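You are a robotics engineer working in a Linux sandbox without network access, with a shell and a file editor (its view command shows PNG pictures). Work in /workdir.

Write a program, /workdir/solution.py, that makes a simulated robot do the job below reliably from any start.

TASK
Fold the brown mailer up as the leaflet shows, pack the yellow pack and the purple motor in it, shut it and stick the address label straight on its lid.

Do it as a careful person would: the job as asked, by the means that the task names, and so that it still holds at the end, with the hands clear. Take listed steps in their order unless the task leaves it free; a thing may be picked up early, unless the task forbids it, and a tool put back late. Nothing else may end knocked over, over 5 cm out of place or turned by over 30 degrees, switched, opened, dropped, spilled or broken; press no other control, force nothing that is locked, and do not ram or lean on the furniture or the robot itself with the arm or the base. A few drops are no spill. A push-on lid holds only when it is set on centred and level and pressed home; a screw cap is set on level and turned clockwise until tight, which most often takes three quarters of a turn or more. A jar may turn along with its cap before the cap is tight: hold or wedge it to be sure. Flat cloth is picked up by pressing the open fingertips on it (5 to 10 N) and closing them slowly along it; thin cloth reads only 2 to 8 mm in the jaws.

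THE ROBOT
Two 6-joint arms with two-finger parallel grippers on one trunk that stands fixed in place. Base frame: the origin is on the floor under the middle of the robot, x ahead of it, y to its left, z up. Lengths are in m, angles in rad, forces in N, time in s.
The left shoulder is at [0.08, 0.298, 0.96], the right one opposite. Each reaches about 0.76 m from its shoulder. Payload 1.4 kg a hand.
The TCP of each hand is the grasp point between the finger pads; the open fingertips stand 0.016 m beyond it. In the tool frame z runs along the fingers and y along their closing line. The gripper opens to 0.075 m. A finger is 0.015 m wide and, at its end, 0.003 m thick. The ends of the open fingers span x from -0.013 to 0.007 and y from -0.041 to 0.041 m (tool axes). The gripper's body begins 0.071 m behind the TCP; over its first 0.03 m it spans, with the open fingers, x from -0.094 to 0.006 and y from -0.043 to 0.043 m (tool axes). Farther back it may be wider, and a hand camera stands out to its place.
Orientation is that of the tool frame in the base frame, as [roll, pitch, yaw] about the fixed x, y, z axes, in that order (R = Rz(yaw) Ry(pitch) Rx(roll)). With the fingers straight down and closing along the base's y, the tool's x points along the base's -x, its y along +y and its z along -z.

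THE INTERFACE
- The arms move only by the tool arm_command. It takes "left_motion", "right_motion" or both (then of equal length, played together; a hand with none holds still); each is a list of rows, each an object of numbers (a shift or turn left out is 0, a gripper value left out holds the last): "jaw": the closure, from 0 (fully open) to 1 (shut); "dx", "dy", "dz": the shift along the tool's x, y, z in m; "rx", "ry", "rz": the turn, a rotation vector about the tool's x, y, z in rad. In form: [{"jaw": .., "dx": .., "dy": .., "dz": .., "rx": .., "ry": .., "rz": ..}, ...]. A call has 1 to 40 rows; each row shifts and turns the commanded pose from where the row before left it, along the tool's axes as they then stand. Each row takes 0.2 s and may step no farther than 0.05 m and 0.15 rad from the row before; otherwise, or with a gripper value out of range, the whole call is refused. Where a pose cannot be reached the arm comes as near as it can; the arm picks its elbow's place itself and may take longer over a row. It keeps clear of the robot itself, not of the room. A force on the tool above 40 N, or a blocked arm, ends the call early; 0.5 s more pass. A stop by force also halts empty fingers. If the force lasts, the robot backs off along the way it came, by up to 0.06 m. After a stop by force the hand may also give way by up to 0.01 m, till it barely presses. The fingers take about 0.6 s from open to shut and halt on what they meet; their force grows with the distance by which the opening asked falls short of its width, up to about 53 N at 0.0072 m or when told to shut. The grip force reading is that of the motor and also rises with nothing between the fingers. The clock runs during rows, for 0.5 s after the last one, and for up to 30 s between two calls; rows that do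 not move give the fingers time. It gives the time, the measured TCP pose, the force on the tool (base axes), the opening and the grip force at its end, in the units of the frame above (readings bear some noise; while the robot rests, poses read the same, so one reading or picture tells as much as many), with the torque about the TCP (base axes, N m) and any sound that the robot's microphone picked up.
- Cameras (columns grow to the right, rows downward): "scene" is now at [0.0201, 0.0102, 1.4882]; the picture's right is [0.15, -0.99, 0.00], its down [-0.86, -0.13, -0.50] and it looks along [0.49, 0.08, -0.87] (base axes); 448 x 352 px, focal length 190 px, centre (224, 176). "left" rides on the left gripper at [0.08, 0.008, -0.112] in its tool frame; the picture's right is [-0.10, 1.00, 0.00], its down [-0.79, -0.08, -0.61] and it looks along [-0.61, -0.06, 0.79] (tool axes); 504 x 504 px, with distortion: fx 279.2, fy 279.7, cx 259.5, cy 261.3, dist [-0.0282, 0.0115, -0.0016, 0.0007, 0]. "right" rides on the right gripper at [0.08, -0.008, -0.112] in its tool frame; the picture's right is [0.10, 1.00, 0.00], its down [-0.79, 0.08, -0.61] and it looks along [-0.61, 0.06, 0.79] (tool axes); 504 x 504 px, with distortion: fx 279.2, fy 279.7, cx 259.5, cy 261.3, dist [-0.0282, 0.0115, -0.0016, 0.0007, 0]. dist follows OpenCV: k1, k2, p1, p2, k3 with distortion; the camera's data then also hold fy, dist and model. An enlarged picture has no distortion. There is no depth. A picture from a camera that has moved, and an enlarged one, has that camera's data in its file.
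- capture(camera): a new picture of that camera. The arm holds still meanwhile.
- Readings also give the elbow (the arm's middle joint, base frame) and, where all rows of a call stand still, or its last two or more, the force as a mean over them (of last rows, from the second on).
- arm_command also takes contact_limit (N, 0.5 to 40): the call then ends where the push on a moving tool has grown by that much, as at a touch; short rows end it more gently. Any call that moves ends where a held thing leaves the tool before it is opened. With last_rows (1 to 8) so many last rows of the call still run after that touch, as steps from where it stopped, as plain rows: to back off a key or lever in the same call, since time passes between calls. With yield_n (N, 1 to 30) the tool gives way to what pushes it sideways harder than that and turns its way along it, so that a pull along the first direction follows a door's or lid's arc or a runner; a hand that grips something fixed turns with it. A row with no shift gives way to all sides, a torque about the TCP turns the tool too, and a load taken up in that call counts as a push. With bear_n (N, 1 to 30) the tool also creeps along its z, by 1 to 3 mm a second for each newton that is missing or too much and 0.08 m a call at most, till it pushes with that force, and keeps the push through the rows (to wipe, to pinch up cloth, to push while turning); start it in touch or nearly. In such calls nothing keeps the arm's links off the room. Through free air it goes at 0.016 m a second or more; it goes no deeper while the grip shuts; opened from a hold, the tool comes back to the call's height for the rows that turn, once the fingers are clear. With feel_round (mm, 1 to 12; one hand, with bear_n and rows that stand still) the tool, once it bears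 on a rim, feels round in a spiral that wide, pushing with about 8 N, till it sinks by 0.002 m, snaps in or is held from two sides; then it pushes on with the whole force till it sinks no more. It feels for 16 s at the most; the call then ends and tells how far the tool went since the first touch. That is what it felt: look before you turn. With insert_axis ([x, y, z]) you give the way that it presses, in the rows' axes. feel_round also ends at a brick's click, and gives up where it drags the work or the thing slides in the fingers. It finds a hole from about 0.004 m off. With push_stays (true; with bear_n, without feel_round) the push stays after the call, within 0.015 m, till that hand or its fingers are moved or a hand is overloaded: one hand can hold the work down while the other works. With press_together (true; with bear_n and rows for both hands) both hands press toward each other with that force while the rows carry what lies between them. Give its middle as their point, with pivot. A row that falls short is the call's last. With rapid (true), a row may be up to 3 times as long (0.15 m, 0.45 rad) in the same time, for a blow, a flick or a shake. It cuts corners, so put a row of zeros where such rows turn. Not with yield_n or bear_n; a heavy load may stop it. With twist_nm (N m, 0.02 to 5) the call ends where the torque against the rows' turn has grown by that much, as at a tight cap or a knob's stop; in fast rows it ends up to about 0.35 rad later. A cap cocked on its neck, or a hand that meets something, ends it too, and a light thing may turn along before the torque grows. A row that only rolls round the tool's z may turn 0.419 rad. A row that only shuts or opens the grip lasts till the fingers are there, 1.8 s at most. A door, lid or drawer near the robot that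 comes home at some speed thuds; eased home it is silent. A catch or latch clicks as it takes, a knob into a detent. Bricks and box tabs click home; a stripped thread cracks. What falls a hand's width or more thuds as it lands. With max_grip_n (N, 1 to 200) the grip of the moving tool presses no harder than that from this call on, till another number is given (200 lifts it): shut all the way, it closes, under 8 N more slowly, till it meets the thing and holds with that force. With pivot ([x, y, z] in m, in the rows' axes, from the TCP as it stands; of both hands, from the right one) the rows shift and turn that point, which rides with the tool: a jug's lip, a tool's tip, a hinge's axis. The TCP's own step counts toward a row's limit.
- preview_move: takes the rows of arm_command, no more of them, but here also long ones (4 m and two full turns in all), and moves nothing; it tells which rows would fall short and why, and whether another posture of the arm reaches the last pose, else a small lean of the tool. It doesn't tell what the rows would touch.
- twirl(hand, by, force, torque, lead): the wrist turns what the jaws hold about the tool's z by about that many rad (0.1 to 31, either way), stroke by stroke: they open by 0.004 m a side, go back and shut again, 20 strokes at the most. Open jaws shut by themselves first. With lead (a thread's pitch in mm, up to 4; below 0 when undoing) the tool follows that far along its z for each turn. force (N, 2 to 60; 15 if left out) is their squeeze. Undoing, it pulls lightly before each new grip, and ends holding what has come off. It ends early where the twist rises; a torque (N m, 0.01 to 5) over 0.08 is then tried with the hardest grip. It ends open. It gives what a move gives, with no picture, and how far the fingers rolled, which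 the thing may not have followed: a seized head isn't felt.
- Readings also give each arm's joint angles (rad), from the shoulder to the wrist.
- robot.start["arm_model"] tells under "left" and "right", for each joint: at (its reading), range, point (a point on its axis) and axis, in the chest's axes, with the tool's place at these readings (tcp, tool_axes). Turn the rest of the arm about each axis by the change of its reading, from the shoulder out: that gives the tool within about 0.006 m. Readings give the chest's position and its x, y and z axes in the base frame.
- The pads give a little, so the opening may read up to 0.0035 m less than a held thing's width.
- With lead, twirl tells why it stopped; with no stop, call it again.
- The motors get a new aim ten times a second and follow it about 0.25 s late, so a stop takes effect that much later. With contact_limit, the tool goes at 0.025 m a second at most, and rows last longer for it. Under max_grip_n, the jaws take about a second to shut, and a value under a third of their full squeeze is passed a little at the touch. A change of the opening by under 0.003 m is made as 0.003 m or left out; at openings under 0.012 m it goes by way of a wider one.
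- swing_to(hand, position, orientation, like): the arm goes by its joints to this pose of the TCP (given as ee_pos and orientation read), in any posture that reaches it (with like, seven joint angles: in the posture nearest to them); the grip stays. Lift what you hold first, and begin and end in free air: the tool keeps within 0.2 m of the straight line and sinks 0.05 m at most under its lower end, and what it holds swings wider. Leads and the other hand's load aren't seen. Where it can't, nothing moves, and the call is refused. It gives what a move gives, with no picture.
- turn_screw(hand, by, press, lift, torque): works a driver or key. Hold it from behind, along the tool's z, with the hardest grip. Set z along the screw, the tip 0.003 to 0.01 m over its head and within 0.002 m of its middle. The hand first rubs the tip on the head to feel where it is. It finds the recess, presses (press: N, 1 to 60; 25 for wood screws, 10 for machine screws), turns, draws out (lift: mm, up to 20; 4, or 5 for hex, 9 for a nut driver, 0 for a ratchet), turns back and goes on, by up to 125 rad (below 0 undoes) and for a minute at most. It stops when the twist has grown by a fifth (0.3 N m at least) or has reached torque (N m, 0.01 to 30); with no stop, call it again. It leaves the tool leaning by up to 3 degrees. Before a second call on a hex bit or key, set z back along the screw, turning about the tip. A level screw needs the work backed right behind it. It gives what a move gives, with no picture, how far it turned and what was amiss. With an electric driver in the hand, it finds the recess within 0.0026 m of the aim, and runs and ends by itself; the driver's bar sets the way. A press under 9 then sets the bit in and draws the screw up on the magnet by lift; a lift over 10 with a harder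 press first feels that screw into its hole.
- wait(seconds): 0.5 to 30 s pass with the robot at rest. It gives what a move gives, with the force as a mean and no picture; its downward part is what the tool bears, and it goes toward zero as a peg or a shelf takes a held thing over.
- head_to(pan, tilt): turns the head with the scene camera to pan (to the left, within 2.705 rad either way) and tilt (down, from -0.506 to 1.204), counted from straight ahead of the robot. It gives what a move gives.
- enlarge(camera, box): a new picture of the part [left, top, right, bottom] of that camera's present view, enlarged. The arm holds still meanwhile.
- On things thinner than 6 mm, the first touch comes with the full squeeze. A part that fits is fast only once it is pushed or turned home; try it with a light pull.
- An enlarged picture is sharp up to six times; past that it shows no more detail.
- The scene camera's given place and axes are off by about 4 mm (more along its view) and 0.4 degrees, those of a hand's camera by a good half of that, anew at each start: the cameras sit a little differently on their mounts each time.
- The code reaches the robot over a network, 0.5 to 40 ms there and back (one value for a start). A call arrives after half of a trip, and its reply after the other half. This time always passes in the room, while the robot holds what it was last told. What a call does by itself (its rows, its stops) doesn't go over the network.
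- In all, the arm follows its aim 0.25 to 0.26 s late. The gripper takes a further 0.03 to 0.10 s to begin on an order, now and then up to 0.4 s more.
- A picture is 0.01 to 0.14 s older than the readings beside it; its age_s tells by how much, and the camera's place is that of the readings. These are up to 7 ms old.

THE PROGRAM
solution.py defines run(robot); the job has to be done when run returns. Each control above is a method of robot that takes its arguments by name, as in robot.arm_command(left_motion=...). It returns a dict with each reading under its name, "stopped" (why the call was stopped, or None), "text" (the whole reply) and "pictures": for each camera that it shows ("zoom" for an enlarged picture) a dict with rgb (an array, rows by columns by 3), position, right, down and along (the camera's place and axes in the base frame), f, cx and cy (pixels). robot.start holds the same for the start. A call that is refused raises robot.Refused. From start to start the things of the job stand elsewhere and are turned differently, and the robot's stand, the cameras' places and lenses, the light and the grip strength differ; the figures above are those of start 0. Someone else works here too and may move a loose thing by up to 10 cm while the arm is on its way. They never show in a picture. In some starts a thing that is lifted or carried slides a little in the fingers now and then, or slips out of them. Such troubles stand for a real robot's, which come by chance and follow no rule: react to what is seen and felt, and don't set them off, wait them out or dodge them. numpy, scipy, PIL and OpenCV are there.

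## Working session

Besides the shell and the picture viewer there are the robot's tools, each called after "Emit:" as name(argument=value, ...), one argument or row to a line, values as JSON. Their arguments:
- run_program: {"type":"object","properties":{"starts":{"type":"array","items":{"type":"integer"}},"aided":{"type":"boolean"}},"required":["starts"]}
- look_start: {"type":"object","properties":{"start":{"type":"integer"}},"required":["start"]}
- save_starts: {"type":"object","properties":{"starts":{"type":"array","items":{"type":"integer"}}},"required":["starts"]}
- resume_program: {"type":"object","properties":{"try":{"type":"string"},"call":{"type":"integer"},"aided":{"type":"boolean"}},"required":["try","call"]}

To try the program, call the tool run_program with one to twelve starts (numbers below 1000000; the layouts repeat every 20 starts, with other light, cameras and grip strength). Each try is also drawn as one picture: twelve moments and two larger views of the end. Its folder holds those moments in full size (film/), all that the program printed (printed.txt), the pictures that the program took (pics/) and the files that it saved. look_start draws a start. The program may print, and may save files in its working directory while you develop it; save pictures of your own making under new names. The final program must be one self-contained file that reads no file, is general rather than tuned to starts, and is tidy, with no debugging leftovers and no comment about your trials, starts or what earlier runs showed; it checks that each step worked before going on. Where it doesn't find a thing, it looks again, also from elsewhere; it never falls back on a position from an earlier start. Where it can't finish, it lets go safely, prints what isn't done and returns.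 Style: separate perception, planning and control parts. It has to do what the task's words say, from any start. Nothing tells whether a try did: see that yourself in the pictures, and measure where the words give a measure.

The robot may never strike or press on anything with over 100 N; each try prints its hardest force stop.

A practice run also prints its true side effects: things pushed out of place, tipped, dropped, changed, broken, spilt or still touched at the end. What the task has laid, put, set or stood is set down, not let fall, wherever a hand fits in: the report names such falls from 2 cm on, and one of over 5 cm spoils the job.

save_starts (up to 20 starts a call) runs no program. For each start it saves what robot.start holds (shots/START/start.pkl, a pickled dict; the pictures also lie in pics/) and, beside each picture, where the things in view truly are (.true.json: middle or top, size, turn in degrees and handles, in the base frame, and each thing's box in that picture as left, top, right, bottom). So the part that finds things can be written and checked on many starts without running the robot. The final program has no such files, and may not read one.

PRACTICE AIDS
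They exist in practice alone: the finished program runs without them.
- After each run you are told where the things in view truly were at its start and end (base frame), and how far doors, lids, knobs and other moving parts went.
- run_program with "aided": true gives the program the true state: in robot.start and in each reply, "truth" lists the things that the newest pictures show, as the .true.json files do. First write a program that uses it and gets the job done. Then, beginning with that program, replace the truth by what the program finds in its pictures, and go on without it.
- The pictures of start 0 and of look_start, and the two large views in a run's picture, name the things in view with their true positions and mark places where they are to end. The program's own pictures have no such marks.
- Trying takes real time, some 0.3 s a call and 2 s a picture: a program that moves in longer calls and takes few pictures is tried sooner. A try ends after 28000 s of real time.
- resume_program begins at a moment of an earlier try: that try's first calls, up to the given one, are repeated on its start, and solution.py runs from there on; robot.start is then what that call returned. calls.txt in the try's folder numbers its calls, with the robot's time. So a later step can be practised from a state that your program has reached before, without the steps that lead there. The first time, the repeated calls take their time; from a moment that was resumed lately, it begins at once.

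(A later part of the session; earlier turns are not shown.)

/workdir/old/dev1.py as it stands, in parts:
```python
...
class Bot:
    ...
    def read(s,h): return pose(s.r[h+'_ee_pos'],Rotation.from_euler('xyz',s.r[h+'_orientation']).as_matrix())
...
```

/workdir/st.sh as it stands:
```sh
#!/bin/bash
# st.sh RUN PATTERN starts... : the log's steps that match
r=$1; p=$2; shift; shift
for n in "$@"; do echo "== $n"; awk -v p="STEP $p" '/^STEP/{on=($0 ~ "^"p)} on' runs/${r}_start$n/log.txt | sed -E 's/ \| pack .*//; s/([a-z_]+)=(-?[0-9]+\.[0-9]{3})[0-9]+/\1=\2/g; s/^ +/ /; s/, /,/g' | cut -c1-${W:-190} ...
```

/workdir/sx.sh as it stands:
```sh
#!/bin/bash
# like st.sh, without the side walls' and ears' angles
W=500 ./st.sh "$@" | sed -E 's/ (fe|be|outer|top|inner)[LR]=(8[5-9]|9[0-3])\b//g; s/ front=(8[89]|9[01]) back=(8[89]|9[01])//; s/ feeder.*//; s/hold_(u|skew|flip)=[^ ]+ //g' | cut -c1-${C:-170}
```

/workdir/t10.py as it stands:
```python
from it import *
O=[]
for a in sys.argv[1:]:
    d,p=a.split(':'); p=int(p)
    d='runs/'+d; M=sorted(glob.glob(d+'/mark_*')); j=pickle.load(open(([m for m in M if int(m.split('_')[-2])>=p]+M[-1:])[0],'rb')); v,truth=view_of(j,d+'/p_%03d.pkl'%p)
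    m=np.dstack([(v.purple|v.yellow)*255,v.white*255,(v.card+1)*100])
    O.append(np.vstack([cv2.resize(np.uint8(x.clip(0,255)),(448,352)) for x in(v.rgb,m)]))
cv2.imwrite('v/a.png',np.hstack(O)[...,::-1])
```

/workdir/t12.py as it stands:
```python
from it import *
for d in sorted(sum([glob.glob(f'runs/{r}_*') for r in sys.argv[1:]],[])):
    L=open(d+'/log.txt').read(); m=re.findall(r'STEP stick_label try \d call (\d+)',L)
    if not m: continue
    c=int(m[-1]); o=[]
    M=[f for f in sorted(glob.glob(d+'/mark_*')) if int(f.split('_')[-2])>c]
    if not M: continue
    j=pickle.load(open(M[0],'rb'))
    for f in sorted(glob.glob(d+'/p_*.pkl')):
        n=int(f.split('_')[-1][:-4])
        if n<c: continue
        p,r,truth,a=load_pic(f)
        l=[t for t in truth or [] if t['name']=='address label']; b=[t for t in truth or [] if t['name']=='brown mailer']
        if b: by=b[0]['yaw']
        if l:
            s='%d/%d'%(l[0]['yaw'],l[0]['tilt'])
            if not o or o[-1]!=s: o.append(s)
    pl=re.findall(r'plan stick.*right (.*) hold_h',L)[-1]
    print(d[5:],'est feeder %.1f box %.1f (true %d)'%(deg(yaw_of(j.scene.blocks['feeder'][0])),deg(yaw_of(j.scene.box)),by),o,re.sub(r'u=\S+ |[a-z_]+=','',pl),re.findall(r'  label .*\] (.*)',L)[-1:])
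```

```bash
cd /workdir && C=150 ./sx.sh 086 'pack' 40245 40368 | grep -vE "^ (1|2|7|8|9|1[0-9]) c" | head -70; grep -l "left the tool; the commanded" runs/08[0-6]*/log.txt | xargs grep -c "TROUBLE Trouble stopped in row" | grep -v ":0"; sed -n 330,347p runs/086_start41100/calls.txt | cut -c1-200
```

```text
== 40245
STEP pack pack try 0 call 362 t=922
 plan move the mailer left u=0.028 skew=-2.25e-06 flip=1 room 19 cost 4 2s 
 TROUBLE Postponed 
 look p375 470 24 -89.9 feL=94 feR=96 
STEP pack pack try 0 call 376 t=945
 close p377 pack 435 325 61 (1 -3 -0) motor 646 183 -150 (-0 -4 -1)
 plan move the pack left quarter=2.48 tilt=33.7 lean=-0.003 turn=0 about=-0.609 room 6 cost 12 2s 
 confirm 0.10 p381
 3 c387 l o39 e[0,0,0] F[0,0,1] | 470 21 -90.0
 4 c388 l o39 e[-2,0,-4] F[0,0,-1] | 470 21 -90.0
 TEXT 389 arm_command ['stopped in row 8 (left hand): the held thing left the tool; the commanded pose is now the measured one']
 TROUBLE Trouble stopped in row 8 (left hand): the held thing left the tool; the commanded pose is now the measured one
 look p397 471 24 -89.9 feL=94 feR=96 
STEP pack pack try 1 call 398 t=975
 close p399 pack 401 188 46 (1 -1 -0) motor 644 183 -150 (-2 -4 -1)
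 plan move the pack left quarter=3.99 tilt=33.7 lean=1.73 turn=0 about=-0.674 room 6 cost 17 2s 
 confirm 0.07 p403
 3 c407 l o39 e[0,1,-2] F[1,0,0] | 470 21 -90.0
 4 c408 l o39 e[-3,2,-5] F[0,0,-1] | 470 21 -90.0
 TEXT 409 arm_command ['stopped in row 5 (left hand): the held thing left the tool; the commanded pose is now the measured one']
 TROUBLE Trouble stopped in row 5 (left hand): the held thing left the tool; the commanded pose is now the measured one
 look p421 473 23 -91.5 feL=94 feR=96 
STEP pack pack try 2 call 422 t=1009
 close p423 pack 385 190 51 (2 -1 -2) motor 646 183 -152 (-0 -3 -3)
 plan move the pack left quarter=2.71 tilt=33.7 lean=1.67 turn=0 about=-0.847 room 6 cost 16 3s 
 confirm 0.05 p427
 3 c431 l o40 e[1,0,-1] F[0,0,0] | 472 20 -92.0
 4 c432 l o40 e[-2,1,-4] F[1,0,-2] | 472 20 -92.0
 6 c434 l o40 e[0,1,1] F[0,0,0] | 472 20 -92.0
 look p444 473 23 -91.5 feL=94 feR=96  | packIN 35 5 97 (-1 0 -1) motor 646 183 -152 (-0 -3 -3)
STEP pack motor try 0 call 445 t=1043
 close p446 packIN 35 5 97 (-1 0 -1) motor 644 183 -151 (-2 -4 -2)
 plan move the motor left quarter=1.08 tilt=34.5 lean=20.7 turn=-0.083 about=0.659 room -5 cost 86 2s 
 close p451 packIN 35 5 97 (-1 0 -1) motor 644 183 -151 (-2 -4 -2)
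 plan move the motor left quarter=0.623 tilt=35 lean=20.6 turn=-19.2 about=0.827 room 3 cost 47 2s 
 confirm 0.26 p455
 3 c460 l o27 e[2,0,3] F[-3,1,6] | 472 20 -92.0
 4 c461 l o27 e[-6,3,-12] F[-1,1,-1] | 470 21 -91.0
 6 c466 l o27 e[0,-1,-1] F[0,0,-2] | 470 21 -91.0
 look p472 471 24 -90.5 feL=94 feR=96  | packIN 35 5 96 (-1 0 -1) motor 381 378 171 (2 -1 2)
STEP pack motor try 1 call 473 t=1078
 close p474 packIN 35 5 96 (-1 0 -1) motor 381 377 170 (2 -2 1)
 plan move the motor left quarter=1.73 tilt=23.3 lean=-0.001 turn=0.011 about=0.687 room 8 cost 8 2s 
 confirm 0.10 p478
 3 c481 l o27 e[1,1,0] F[0,0,0] | 470 21 -91.0
 4 c482 l o27 e[-4,-1,-3] F[2,0,-1] | 470 21 -91.0
 6 c484 l o27 e[-3,0,-1] F[1,-1,1] | 470 21 -91.0
 look p496 471 24 -90.5 feL=94 feR=96  | packIN 35 5 96 (-1 0 -1) motorIN -25 3 -89 (-0 -0 -1)
== 40368
STEP pack pack try 0 call 295 t=737
 plan move the mailer left u=0.028 skew=0.002 flip=1 room 19 cost 4 3s 
 TROUBLE Postponed 
 look p308 472 24 -89.7 feL=96 feR=95 beR=84 
STEP pack pack try 0 call 309 t=762
 close p310 pack 513 380 35 (-3 -2 -1) motor 359 374 160 (-2 -1 1)
 plan move the pack left quarter=2.14 tilt=33.5 lean=-3.06e-07 turn=0 about=-1 room 6 cost 13 2s 
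 confirm 0.12 p314
 3 c320 l o39 e[-1,0,-2] F[1,0,1] | 476 27 -90.0
 4 c321 l o39 e[-4,0,-7] F[2,1,-2] | 476 27 -90.0
 TEXT 322 arm_command ['stopped in row 4 (left hand): the held thing left the tool; the commanded pose is now the measured one']
 TROUBLE Trouble stopped in row 4 (left hand): the held thing left the tool; the commanded pose is now the measured one
 look p330 472 24 -89.8 feL=96 feR=95 beR=84 
STEP pack pack try 1 call 331 t=789
 close p332 pack 501 327 37 (-3 -1 1) motor 358 374 162 (-3 -2 4)
 plan move the pack left quarter=2.97 tilt=33.3 lean=-5.32e-05 turn=0 about=-0.624 room 7 cost 13 2s 
 confirm 0.14 p336
 3 c342 l o39 e[-2,0,-2] F[-1,0,-1] | 476 27 -90.0
 4 c343 l o39 e[-6,-1,-6] F[0,1,-2] | 476 27 -90.0
 6 c345 l o39 e[1,1,1] F[0,2,0] | 476 27 -90.0
runs/080_start7176/log.txt:1
runs/085_start30016/log.txt:1
runs/086_start40245/log.txt:2
runs/086_start40368/log.txt:1
runs/086_start41100/log.txt:2
330 809.9 s capture
331 811.5 s arm_command
332 812.3 s arm_command
333 815.4 s arm_command
334 816.5 s wait
335 817.6 s arm_command
336 820.1 s arm_command
337 823.0 s arm_command
338 825.4 s arm_command
339 826.6 s arm_command
340 828.0 s arm_command
341 828.8 s arm_command
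342 830.0 s arm_command
343 830.8 s arm_command
344 833.1 s arm_command
345 833.9 s swing_to
346 834.6 s swing_to
347 834.6 s enlarge
```

```bash
cd /workdir && cat src/e_clear.py | sed -n 1,216p
```

```text
# ======================================================================================
# Planning: room for the arms
# ======================================================================================
TIP = np.array([0, 0, 0.016])
FULL_OPENING, FINGER_END, FINGER_LENGTH, FINGER_SPREAD, FINGER_WEDGE = 0.075, 0.003, 0.087, 0.8, 0.30
# Balls that cover the wrist and the forearm: how far along the link from the knuckle, how far off it, radius.
WRIST_BALLS = np.array([(0.076, -0.004, 0.032), (0.069, 0.077, 0.03), (0.04, 0.045, 0.028)])
FOREARM_BALLS = np.array([(-0.005, 0, 0.046), (0.04, 0.012, 0.037), (0.088, 0.028, 0.052), (0.14, 0.03, 0.046),
                          (0.19, 0.02, 0.048), (0.243, 0.019, 0.072)])
BALL_RADIUS = np.r_[WRIST_BALLS[:, 2], FOREARM_BALLS[:, 2]]
TRUNK_FRONT, TRUNK_TOP = 0.17, 0.865
BEHIND_BOARD = 0.05        # the leaflet stands this far behind the board
PLENTY, WANTED_ROOM = 0.03, 0.02


def coordinates(T, P):
    """The x, y and z that points have in the frames of a stack of poses."""
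    into = np.float32(inv(T)[..., :3, :])
    return np.moveaxis(into[..., :3] @ np.float32(np.swapaxes(P, -1, -2)) + into[..., 3:], -2, 0)


def hand_room(T, P, opening, tips_may_touch=True):
    """Room between points and a hand at these poses."""
    x, y, z = coordinates(T, P)
    y, s = np.abs(y), 0.016 - z
    across = y - np.float32(opening / 2)
    room = np.maximum(np.maximum(np.maximum(-s, s - FINGER_LENGTH), x - 0.007),
                      np.maximum((-0.01 - FINGER_SPREAD * s - x) * 0.73, np.maximum((across - FINGER_END - FINGER_WEDGE * s) * 0.96, -across)))
    if tips_may_touch:
        room += np.clip(0.014 - 0.3 * s, 0, 0.014) * (1 + np.maximum(room, 0) / 0.004)
    behind = s > (0.055 if tips_may_touch else 0)
    x, y, s = x[behind], y[behind], s[behind]
    body = np.maximum(np.maximum(np.abs(x + 0.044) - 0.05, y - 0.044), np.abs(s - 0.102) - 0.015)
    housing = np.maximum(np.sqrt((x + 0.044) ** 2 + y * y) - 0.032, np.abs(s - 0.16) - 0.05)
    camera = np.sqrt((x - 0.082) ** 2 + y * y + (s - 0.132) ** 2) - 0.026
    stalk = np.maximum(np.sqrt(y * y + (s - 0.136) ** 2) - 0.012, np.abs(x - 0.03) - 0.05)
    room[behind] = np.min([room[behind], body, housing, camera, stalk], 0)
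    return room


def finger_corners(opening, s):
    """The outer corners of both fingers, s behind their ends."""
    return [(0.007 - k * (0.017 + FINGER_SPREAD * s), sign * (opening / 2 + FINGER_END + FINGER_WEDGE * s), 0.016 - s)
            for k in (0, 1) for sign in (-1, 1)]


def hand_parts(opening):
    """The corners of each finger and of the hand's body."""
    fingers = np.array(finger_corners(opening, 0) + finger_corners(opening, FINGER_LENGTH))
    fingers = np.vstack([fingers, np.clip(fingers, (-1, -opening / 2 - 1e-6, -1), (1, opening / 2 + 1e-6, 1))])
    return fingers[fingers[:, 1] < 0], fingers[fingers[:, 1] > 0], block((-0.094, -0.048, -0.13), (0.006, 0.048, -0.071))


def hand_points(opening):
    """Points on the surface of a hand, in the tool frame."""
    P = [p for s in (0, 0.02, 0.04, 0.06, 0.08) for p in finger_corners(opening, s)]
    P += [(x, y, z) for x in (-0.094, -0.044, 0.006) for y in (-0.044, 0, 0.044) for z in (-0.071, -0.101)]
    P += [(0.032 * cos(a) - 0.044, 0.032 * sin(a), z) for a in range(0, 360, 60) for z in (-0.13, -0.17)]
    P += [(0.082 + 0.017 * a, 0.02 * b, -0.116 + 0.017 * c) for a in (-1, 1) for b in (-1, 1) for c in (-1, 1)]
    return np.array(P + [(0.02, 0, -0.12), (0.05, 0, -0.12)])


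class Limb:
    """An arm and its hand at a stack of joint angles: where it truly is, or where the robot takes it to be.

    The load is a block in the tool frame."""

    def __init__(self, arm, q, opening, truly=True, load=None):
        self.q, self.opening, self.load = q, opening, load
        foot = arm.foot if truly else np.eye(4)
        T, P, A = arm.chain(q + arm.deviation(q) if truly else q)
        self.T = foot @ T
        elbow, knuckle, wrist, across = P[:, 2], P[:, 3], P[:, 4], A[:, 1]
        ahead, back = (wrist - knuckle) / WRIST, (elbow - knuckle) / FOREARM
        self.balls = apply(foot, knuckle[:, None] + np.hstack([
            WRIST_BALLS[:, :2] @ np.stack([ahead, np.cross(ahead, across)], 1),
            FOREARM_BALLS[:, :2] @ np.stack([back, np.cross(across, back)], 1)]))
        self.points = apply(self.T, hand_points(opening))

    def carried(self, T):
        limb = copy.copy(self)
        limb.T, limb.balls, limb.points = T @ self.T, apply(T, self.balls), apply(T, self.points)
        return limb

    def room_to_points(self, P, tips_may_touch=True):
        room = np.full(len(self.q), PLENTY)
        if self.load and len(P):
            room = np.minimum(room, block_room(self.T @ self.load[0], self.load[1], P))
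        near = P[((P > self.points.min(0).min(0) - PLENTY) & (P < self.points.max(0).max(0) + PLENTY)).all(1)]
        if len(near):
            room = np.minimum(room, hand_room(self.T, near, self.opening, tips_may_touch).min(-1))
        for k in np.flatnonzero(self.balls[..., 2].min(0) - BALL_RADIUS - PLENTY < P[:, 2].max(initial=0)):
            ball = self.balls[:, k]
            room = np.minimum(room, np.sqrt(np.abs((dot(P, P) - 2 * ball @ P.T).min(1) + dot(ball, ball))) - BALL_RADIUS[k])
        return room

    def room_to_floor(self, z):
        tips = np.clip(0.02 - 0.4 * (TIP[2] - hand_points(self.opening)[:, 2]), 0, 1) + 3 * np.minimum(self.points[..., 2] - z + 0.004, 0)
        low = np.minimum((self.points[..., 2] + tips).min(-1), (self.balls[..., 2] - BALL_RADIUS).min(-1))
        return (np.minimum(low, apply(self.T, block_points(*self.load, 1))[..., 2].min(-1)) if self.load else low) - z

    def room_to_trunk(self):
        away = lambda P: np.hypot(np.maximum(P[..., 0] - TRUNK_FRONT, 0), np.maximum(P[..., 2] - TRUNK_TOP, 0))
        return np.minimum(away(self.points).min(-1), (away(self.balls) - BALL_RADIUS)[:, :5].min(-1))

    def room_to_limb(self, other):
        apart = self.balls[:, :, None] - other.balls[:, None]
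        room = [(np.sqrt(dot(apart, apart)) - BALL_RADIUS - BALL_RADIUS[:, None]).min((1, 2))]
        for a, b in ((self, other), (other, self)):
            room += [hand_room(a.T, b.points, a.opening, False).min(-1) + 0.004,
                     (hand_room(a.T, b.balls, a.opening, False) - BALL_RADIUS).min(-1)]
        return np.min(room, 0) - 0.002

    def pierces(self, panels):
        """Whether a finger goes through one of the panels, which lie at these poses."""
        edges = apply(self.T, finger_corners(self.opening, 0.012) + finger_corners(self.opening, FINGER_LENGTH))
        through = np.zeros(len(self.q), bool)
        for name, T in panels.items():
            a, b = np.split(((edges.reshape(-1, 3) - T[:3, 3]) @ T[:3, :3]).reshape(edges.shape), 2, 1)
            crossing = a[..., 2] * b[..., 2] < 0
            if crossing.any():
                a, b = a[crossing], b[crossing]
                through[np.nonzero(crossing)[0][beyond(OUTLINES[name], a + (b - a) * a[:, 2:] / (a - b)[:, 2:]) < -0.002]] = True
        return through


def block_points(T, size, gap=0.016):
    """Points on the sides and the top of a block whose middle is at pose T."""
    grid = np.stack(np.meshgrid(*[np.linspace(-0.5, 0.5, int(s / gap) + 2) for s in size]), -1).reshape(-1, 3)
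    return apply(T, grid[(np.abs(grid[:, :2]).max(1) > 0.499) | (grid[:, 2] > 0.499)] * size)


def block_room(T, size, P):
    return np.max([np.abs(along) - length / 2 for along, length in zip(coordinates(T, P), size)], 0).min(-1)


class Scene:
    """What is known of the workplace: the mailer's pose and fold angles, and the blocks around it."""

    def __init__(self, box, angles, blocks, floor, board=None):
        self.box, self.blocks, self.floor, self.board = box, dict(blocks), floor, board
        self.angles = {**dict.fromkeys(HINGES, 0.0), **angles}

    def but(self, box=None, **angles):
        return Scene(self.box if box is None else box, {**self.angles, **angles}, self.blocks, self.floor, self.board)

    def laid_flat(self):
        """The scene once the base, if it stands tipped about its back crease, is pressed down."""
        level = pose(np.r_[apply(self.box, BACK_CREASE)[:2], self.floor], rot(Z * yaw_of(self.box)))
        return self.but(level @ pose(-BACK_CREASE))

    def panel(self, name):
        return self.box @ panel_pose(name, self.angles)

    @cached_property
    def points(self):
        return {name: apply(self.panel(name), P) for name, P in PANEL_POINTS.items()}

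    @cached_property
    def raised(self):
        """The poses of the panels that stand up from the board."""
        return {name: self.panel(name) for name, P in self.points.items() if P[:, 2].max() > self.floor + 0.004}

    @cached_property
    def _distances(self):
        shapes = [(apply(self.panel(name), P) - self.box[:3, 3])[:, :2] * 500 + 250 for name, P in PANEL_CORNERS.items()]
        outside = np.uint8(paint((500, 500), shapes) == 0)
        return (cv2.distanceTransform(outside, cv2.DIST_L2, 5) - cv2.distanceTransform(1 - outside, cv2.DIST_L2, 5)) / 500

    def off_mailer(self, P):
        """How far points lie outside the mailer, as seen from above."""
        return sample(self._distances, (P - self.box[:3, 3])[..., :2] * 500 + 250)

    def on_board(self, P):
        return -beyond(self.board[:, :2], P)

    def holds(self, name):
        return name in self.blocks and beyond(OUTLINES["base"], apply(inv(self.box), self.blocks[name][0][:3, 3])) < 0

    def with_mailer_moved(self, T):
        blocks = {name: (T @ at if self.holds(name) else at, size) for name, (at, size) in self.blocks.items()}
        return Scene(T @ self.box, self.angles, blocks, self.floor, self.board)

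    def room_to_move(self, moved):
        """Room of the mailer to the things around it and to the board's rim after each of these moves."""
        things = np.vstack([block_points(*block) for name, block in self.blocks.items() if not self.holds(name)])
        corners = apply(moved, np.vstack([apply(self.panel(name), P) for name, P in PANEL_CORNERS.items()]))
        return np.min([self.off_mailer(apply(inv(moved), things[things[:, 2] < self.floor + 0.005])).min(-1),
                       self.on_board(corners[:, :4]).min(-1), corners[..., 0].min(-1) - TRUNK_FRONT,
                       self.board[:, 0].max() + BEHIND_BOARD - corners[..., 0].max(-1)], 0)

    def placed(self, name, T):
        """The scene with a block at another pose, or without it."""
        blocks = {**self.blocks, name: (T, SIZES[name])}
        return Scene(self.box, self.angles, {k: block for k, block in blocks.items() if block[0] is not None}, self.floor, self.board)

    def room(self, limb, touched=(), tips_may_touch=True, moved=None):
        """Room of a limb to all but the other arm; the fingers may lie against the touched things.

        The mailer may be taken as moved, differently for each of the limb's postures."""
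        room = np.minimum(limb.room_to_floor(self.floor), limb.room_to_trunk())
        if self.board is not None:
            tips = limb.points[:, :4]
            room = np.min([room, self.board[:, 0].max() + BEHIND_BOARD - limb.points[..., 0].max(-1),
                           np.where(tips[..., 2] < self.floor + 0.006, self.on_board(tips) + 0.03, PLENTY).min(-1)], 0)
        near, apart, things = ([np.zeros((0, 3))] for _ in range(3))
        things += [block_points(*block) for name, block in self.blocks.items() if name not in touched and not self.holds(name)]
        apart += [block_points(*block) for name, block in self.blocks.items() if self.holds(name)]
        for name in self.raised:
            (near if name in touched else apart).append(self.points[name][self.points[name][:, 2] > self.floor + 0.004])
        room = np.minimum(room, limb.room_to_points(np.vstack(things), tips_may_touch))
        limb = limb if moved is None else limb.carried(inv(moved))
        return np.min([room, limb.room_to_points(np.vstack(apart), tips_may_touch), limb.room_to_points(np.vstack(near)) + 0.012,
                       np.where(limb.pierces({name: T for name, T in self.raised.items() if name not in touched}), -0.005, PLENTY)], 0)
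```

```bash
cd /workdir && cat src/f_plan.py
```

```text
# ======================================================================================
# Planning: hand poses for a piece of work, and routes between them
# ======================================================================================
class Way:
    """A place for a point of the tool, the tool's axes, the jaws' opening and the push, in the base frame."""

    def __init__(self, T, opening=0.0, point=TIP, force=(0, 0, 0)):
        self.T, self.opening, self.point, self.force = T, opening, np.asarray(point, float), np.asarray(force, float)
        self.room = PLENTY

    def pushing(self, force):
        return Way(self.T, self.opening, self.point, force)

    def opened(self, opening):
        return Way(self.T, opening, self.point, self.force)

    def moved(self, shift):
        return Way(shifted(self.T, shift), self.opening, self.point)

    def backed(self, distance):
        return self.moved(-distance * self.T[..., :3, 2])


def way(frame, place, R, opening=0.0, point=TIP, force=(0, 0, 0)):
    """A Way that is given in another frame."""
    return Way(frame @ pose(np.asarray(place) - turned(R, point), R), opening, point, turned(frame[..., :3, :3], force))


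@dataclass
class Stage:
    """One moment of a piece of work: the scene then, the hands' ways and what their fingers touch."""
    scene: Scene
    ways: dict
    touched: dict
    anchored: bool = False     # the ways do not go by the mailer's place
    step: float = 0.02         # length of the rows that lead here
    free: bool = False         # the hands come here by any free route ...
    load: tuple = None         # ... maybe with a block in the jaws
    pause: float = None        # seconds of rest
    settle: bool = False       # the working hand makes good what it lags
    check: object = None       # raises Trouble unless all is well
    grip: float = None         # the greatest squeeze from here on
    weighed: bool = True


class Script:
    """The stages of a piece of work for a working and a holding hand; what is not given anew stays as it is."""

    def __init__(self, hand, scene, touched=(), held=(), anchored=False):
        self.hand, self.scene, self.anchored, self.ways, self.stages = hand, scene, anchored, {}, []
        self.touched = {hand: touched, other_than(hand): held}

    def add(self, work=None, hold=None, scene=None, **manner):
        given = {self.hand: work, other_than(self.hand): hold}
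        self.ways = {**self.ways, **{hand: w for hand, w in given.items() if w}}
        self.scene = scene or self.scene
        self.stages.append(Stage(self.scene, self.ways, self.touched, self.anchored, **manner))

    def via(self, *given, **manner):
        """A stage that lies so near to others that its room need not be looked at."""
        self.add(*given, weighed=False, **manner)

    def or_else(self, **angles):
        """The last stage has to leave room at these angles, too."""
        self.stages.append(Stage(self.scene.but(**angles), self.ways, self.touched, step=None))


def leeway(arms, stages, cost, limit, moves=None):
    """For each candidate: the least room (m) that the arms have in these stages, and its cost with that of the
    tight places added. Candidates whose cost passes the limit are given up.

    With `moves`, the mailer is first taken along these displacements, and the work is done at the last one."""
    count, joints, stages = len(cost), {}, [stage for stage in stages if stage.weighed]
    least, cost = np.full(count, PLENTY), cost.copy()

    def weigh(room, which=slice(None), weight=1):
        least[which] = np.minimum(least[which], room)
        cost[which] += weight * np.maximum(WANTED_ROOM - room, 0) ** 3 / WANTED_ROOM ** 2

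    if moves:
        before, *between, after = (stages[0].scene.room_to_move(moved) for moved in moves)
        weigh(np.minimum(after, np.min(between, 0) + 0.008 - np.minimum(before, 0.004)), weight=4)
    for stage in stages:
        for hand, w in stage.ways.items():
            if w not in joints:
                arm, moved = arms[hand], moves[-1] if moves and not stage.anchored else np.eye(4)
                q = np.broadcast_to(arm.joints_for(moved @ w.T, 2), (count, 6))
                joints[w] = [q, q + arm.lead(q, turned(moved[..., :3, :3], w.force), w.point) if w.force.any() else q]
                slack = np.minimum(arm.slack(np.array(joints[w])).min(0), arm.slack(arm.solve(inv(arm.foot) @ moved @ w.T)))
                weigh(np.minimum(w.room, 0.004 + 0.08 * slack))
    cost[np.argsort(cost)[300:]] += 1
    limit = min(limit, 1.0)
    for stage in stages:
        alive = np.flatnonzero(cost <= limit)
        if not len(alive):
            break
        limbs = {hand: [Limb(arms[hand], q[alive], w.opening, truly) for q, truly in zip(joints[w], (True, False))]
                 for hand, w in stage.ways.items()}
        for hand, (true, aimed) in limbs.items():
            room = stage.scene.room(true, stage.touched[hand], moved=moves[-1][alive] if moves else None)
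            weigh(np.minimum(room, aimed.room_to_trunk()), alive)
        if len(limbs) == 2:
            weigh(np.min([a.room_to_limb(b) for a, b in zip(limbs["left"], limbs["right"])], 0), alive)
    return least, np.where(cost <= limit, cost, cost + 1)


def breed(judge, ranges, seed=0, hint=None, rounds=30, count=200, kept=40):
    """Values in these ranges of which the judge thinks best, with the room and the cost that it gives them."""
    rng = np.random.default_rng(seed)
    low, high = np.array(list(ranges.values()), float).T
    values = rng.uniform(low, high, (1200, len(low)))
    if hint:
        known = [name in hint for name in ranges]
        values[:1 if all(known) else 300, known] = [hint[name] for name in ranges if name in hint]
    best = np.zeros((0, len(low) + 2))
    for turn in range(rounds):
        least, cost = judge(dict(zip(ranges, values.T)), best[-1, -1] if turn else np.inf)
        best = np.vstack([best, np.c_[values, least, cost]])
        best = best[np.argsort(best[:, -1])[:kept]]
        a, b, c = best[rng.integers(kept, size=(3, count)), :-2]
        step = rng.normal(size=a.shape) * (high - low) * 10 ** rng.uniform(-1.7, -0.5, (count, 1))
        values = a + (b - c) * rng.uniform(-0.4, 0.6, (count, 1)).clip(0) + step * (rng.uniform(size=a.shape) < 0.35)
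        values = np.clip(values, low, high)
    return dict(zip(ranges, best[0])), best[0, -2], best[0, -1]


HANDY_PLACE = pose([0.42, 0, 0], rot(-Z * np.pi / 2))
RELOCATIONS = dict(shift_x=(-0.12, 0.12), shift_y=(-0.16, 0.16), swing=(-60, 60))


def handy_place(scene, from_feeder):
    """The place where both arms reach the mailer best, as far as the feeder allows."""
    return shifted(HANDY_PLACE, vec(0, max(scene.blocks["feeder"][0][1, 3] + from_feeder, 0.02), scene.floor))


def awkwardness(box, place=HANDY_PLACE, filled=False):
    """A cost that grows as the mailer stands farther from a place. Once filled, it should keep facing the robot for its label."""
    turn = np.abs(yaw_of(inv(place) @ box))
    return 0.02 * np.linalg.norm((box - place)[..., :2, 3], axis=-1) + 0.003 * turn + 0.1 * filled * np.maximum(turn - 0.3, 0)


def relocation(box, share, shift_x, shift_y, swing):
    return pose(share * vec(shift_x, shift_y, 0)) @ turn_about(box[:3, 3], vec(0, 0, rad(share * swing)))


class Plan:
    """The best values for a hand's script, with the mailer where it is or where it had better be."""

    def __init__(self, arms, scene, script_of, hand, ranges, dislike, seed, hint, elsewhere=False):
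        def parted(values):
            return {name: values[name] for name in ranges}, {name: values.get(name, 0.0) for name in RELOCATIONS}

        def judge(values, limit):
            own, place = parted(values)
            cost = 0 * next(iter(own.values())) + (dislike(**own) if dislike else 0)
            moves = [relocation(scene.box, share, **place) for share in np.linspace(0, 1, 7)]
            cost = cost + awkwardness(moves[-1] @ scene.box, filled=scene.holds("pack"))
            return leeway(arms, script_of(hand, **own).stages, cost, limit, elsewhere and moves)

        values, self.room, self.cost = breed(judge, {**ranges, **RELOCATIONS} if elsewhere else ranges, seed, hint, 42 if elsewhere else min(8 + 2 * len(ranges), 32))
        self.hand, (self.values, place) = hand, parted(values)
        self.move = relocation(scene.box, 1, **place)


JOINT_REACH = np.array([0.45, 0.45, 0.4, 0.3, 0.22, 0.15])     # m of hand travel per rad, roughly


def joint_line(a, b, step=0.025):
    return np.linspace(a, b, int(np.linalg.norm((b - a) * JOINT_REACH) / step) + 2)


def route(arm, scene, start, goal, opening, other, load=None):
    """Joint angles that lead from start to goal clear of the scene and the other limb, or None."""
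    def room(q):
        limb = Limb(arm, q, opening, load=load)
        least = np.minimum(scene.room(limb, tips_may_touch=False), limb.room_to_limb(other))
        return np.minimum(least, limb.points[..., 2].min(-1) - scene.floor)

    ends, berth = room(np.array([start, goal])), WANTED_ROOM

    def free(q, spare=0.0):
        wanted = berth
        for end, there in zip((start, goal), ends):
            wanted = np.minimum(wanted, there - 0.002 + 0.12 * np.linalg.norm((q - end) * JOINT_REACH, axis=1))
        return room(q) >= wanted + spare

    def joined(a, b):
        return free(joint_line(a, b)).all()

    if joined(start, goal):
        return [goal]
    rng, nodes, known = np.random.default_rng(0), np.array([start, goal]), {}
    for spread, berth in ((0.04, 0.02), (0.07, 0.02), (0.11, 0.02), (0.16, 0.016), (0.03, 0.012), (0.07, 0.008), (0.2, 0.004)):
        known = known if berth == WANTED_ROOM else {edge: True for edge in known if known[edge]}
        vias = start + rng.uniform(-0.2, 1.2, (400, 1)).clip(0, 1) * (goal - start)
        T = arm.chain(vias)[0]
        back, up = rng.uniform(-1, 2, (2, 400, 1)).clip(0) * spread
        vias = arm.solve(shifted(T, up * Z - back * T[:, :3, 2])) + rng.normal(size=(400, 6)) * rng.uniform(size=(400, 1)) * spread / JOINT_REACH
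        vias = vias[arm.slack(vias) > 0.05]
        nodes = np.vstack([nodes, vias[free(vias, 0.006)] if len(vias) else vias])
        length = cdist(nodes * JOINT_REACH, nodes * JOINT_REACH)
        graph = np.where(length <= np.sort(length, 1)[:, [min(12, len(nodes) - 1)]], length, 0)
        for _ in range(40):
            for edge in [edge for edge, fine in known.items() if not fine]:
                graph[edge] = graph[edge[::-1]] = 0
            before, path = dijkstra(graph, False, 1, True)[1], [0]
            while path[-1] not in (1, -9999):
                path.append(before[path[-1]])
            if path[-1] != 1:
                break
            edges = list(zip(path, path[1:]))
            known.update({edge: joined(*nodes[list(edge)]) for edge in edges if edge not in known})
            if all(known[edge] for edge in edges):
                kept = [0]
                while kept[-1] < len(path) - 1:
                    kept.append(next(k for k in range(len(path) - 1, 0, -1)
                                     if k == kept[-1] + 1 or joined(nodes[path[kept[-1]]], nodes[path[k]])))
                return [nodes[path[k]] for k in kept[1:]]
    return None


def viewpoints(arm, scene, other, view, camera, count=8):
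    """Joint angles, as unlike each other as can be, from which a hand's camera (at this pose on the tool) sees the blank."""
    rng, middle = np.random.default_rng(0), apply(scene.box, BACK_CREASE)
    home = np.degrees(np.arctan2(*(arm.base - middle)[1::-1]))
    T = pose(middle + rng.uniform((-0.2, -0.2, 0.08), (0.12, 0.2, 0.17), (5000, 3)),
             aim(*rng.uniform((0, 0, home - 130), (360, 60, home + 130), (5000, 3)).T))
    T = T[arm.slack(arm.solve(T)) > 0.2]
    pixels = view.pixels(apply(view.T @ inv(T @ camera) @ scene.box, EDGE_POINT[EDGE_CUT]))
    seen = (view.shows(pixels, 25) & (sample(np.float32(view.hidden), pixels) < 0.5)).mean(1)
    q = arm.solve(T[np.argsort(-seen)[:max((seen > 0.55).sum(), 60)]])
    limb = Limb(arm, q, 0)
    q = q[np.minimum(scene.room(limb, tips_may_touch=False), limb.room_to_limb(other) - 0.02) > 0.029]
    chosen = [0]
    for _ in range(count - 1):
        chosen.append(np.argmax(cdist(q, q[chosen]).min(1)))
    for k in range(1, count):
        chosen[k:] = sorted(chosen[k:], key=lambda later: np.linalg.norm(q[later] - q[chosen[k - 1]]))
    return q[chosen]
```

```bash
cd /workdir && grep -h inhand runs/086_start40{124,245,368}/log.txt; python t10.py 086_start41100:330 086_start41100:353 $(for n in 40124 40245; do echo 086_start$n:$(( $(grep -h inhand runs/086_start$n/log.txt | head -1 | sed 's/.*p//') - 1 )); done)
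```

```text
  inhand p455
  inhand p606
  inhand p454
```

View /workdir/v/a.png

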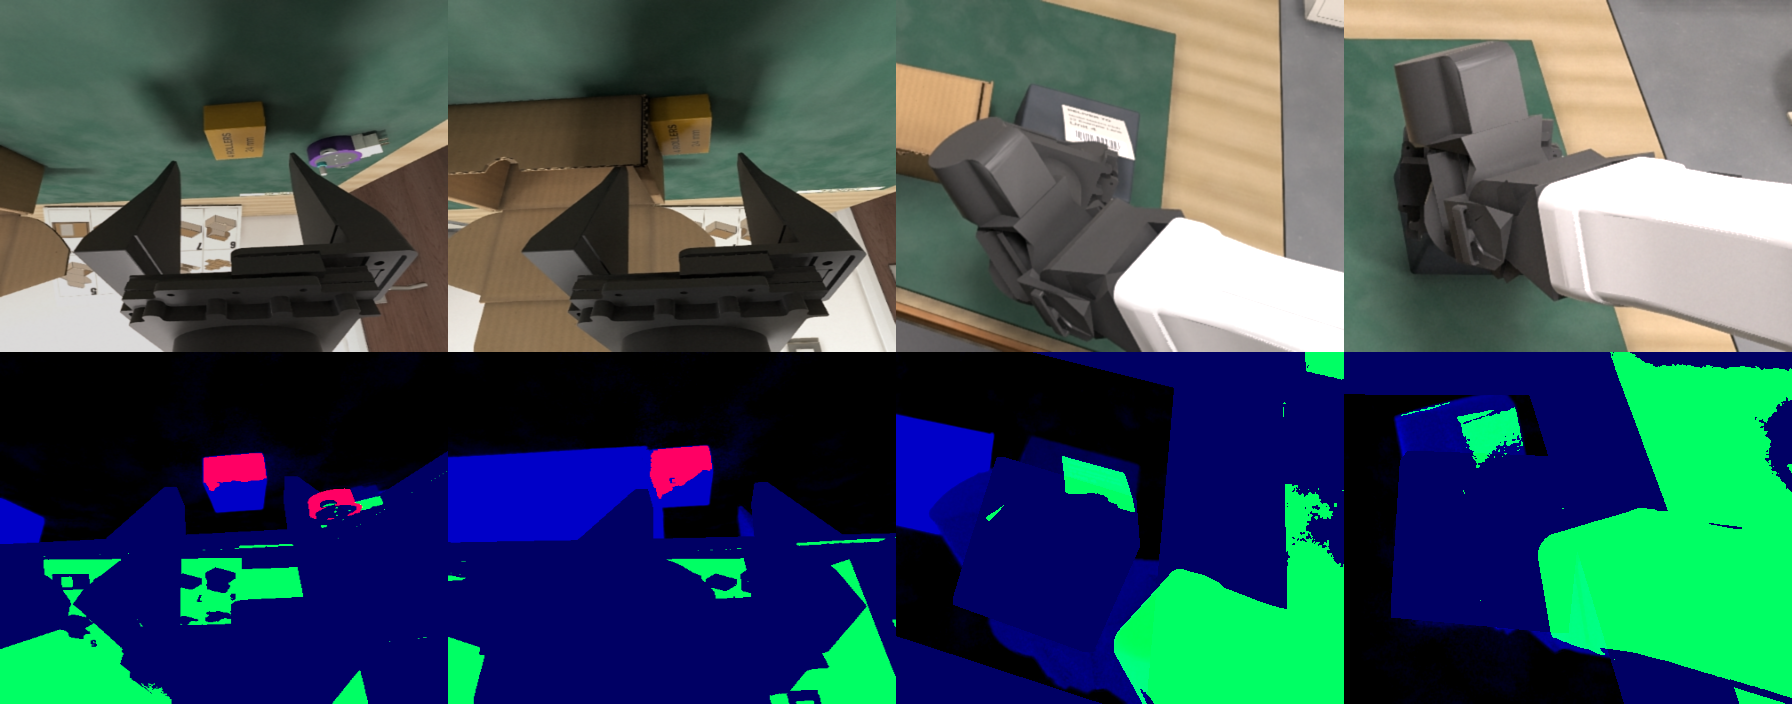

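```bash
cd /workdir && python - <<'E'
import glob,re,pickle,cv2,numpy as np
O=[]
for d in sorted(glob.glob('runs/086_*')):
    m=re.findall(r'inhand p(\d+)',open(d+'/log.txt').read())
    if m: O.append(cv2.resize(cv2.imdecode(pickle.load(open(d+'/p_%03d.pkl'%int(m[0]),'rb'))[0]['rgb'],1)[80:380,110:410],(300,300))[...,::-1])
cv2.imwrite('v/a.png',np.hstack(O[:5]))
E
python t12.py 086 | cut -c1-170
```

```text
086_start40124 est feeder -90.0 box -85.8 (true -86) ['-90/0', '-91/37', '-86/32', '-86/3'] 32.7 -4.11 -0.479 26.7 ['-179.3']
086_start40245 est feeder -89.3 box -95.6 (true -96) ['-90/0', '-89/48', '-95/35', '-96/3'] 43.6 -19.8 -0.203 29.9 ['-179.5']
086_start40368 est feeder -89.3 box -83.5 (true -84) ['-89/0', '-89/47', '-83/36', '-83/2', '-83/3'] 43 -21.9 -0.588 30.7 ['179.7']
086_start40492 est feeder -91.2 box -82.2 (true -82) ['-91/0', '-92/40', '-83/52', '-82/3'] 34.9 38.6 0.305 48 ['179.8']
086_start40514 est feeder -90.0 box -83.3 (true -83) ['-90/0', '-91/32', '-84/39', '-84/3'] 26.8 22.6 0.822 33.5 ['179.6']
086_start40635 est feeder -90.0 box -98.2 (true -98) ['-90/0', '-90/37', '-98/32', '-97/3'] 33.2 -18.2 -0.313 27 ['-178.8']
086_start40757 est feeder -90.0 box -86.1 (true -86) ['-90/0', '-90/50', '-86/32', '-86/3'] 46.8 -16.6 -0.473 26.8 ['179.8']
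086_start40862 est feeder -90.0 box -96.1 (true -96) ['-90/0', '-90/38', '-96/33', '-96/3'] 33.5 -18.4 -0.304 27.3 ['179.7']
086_start40970 est feeder -90.8 box -90.7 (true -90) ['-90/0', '-91/58', '-90/43', '-90/2', '-90/3'] 55 40.7 -0.54 37.8 ['179.5']
086_start41099 est feeder -90.0 box -94.7 (true -95) ['-89/0', '-91/33', '-95/34', '-95/3'] 28.4 20.6 0.655 28.1 ['179.7']
```

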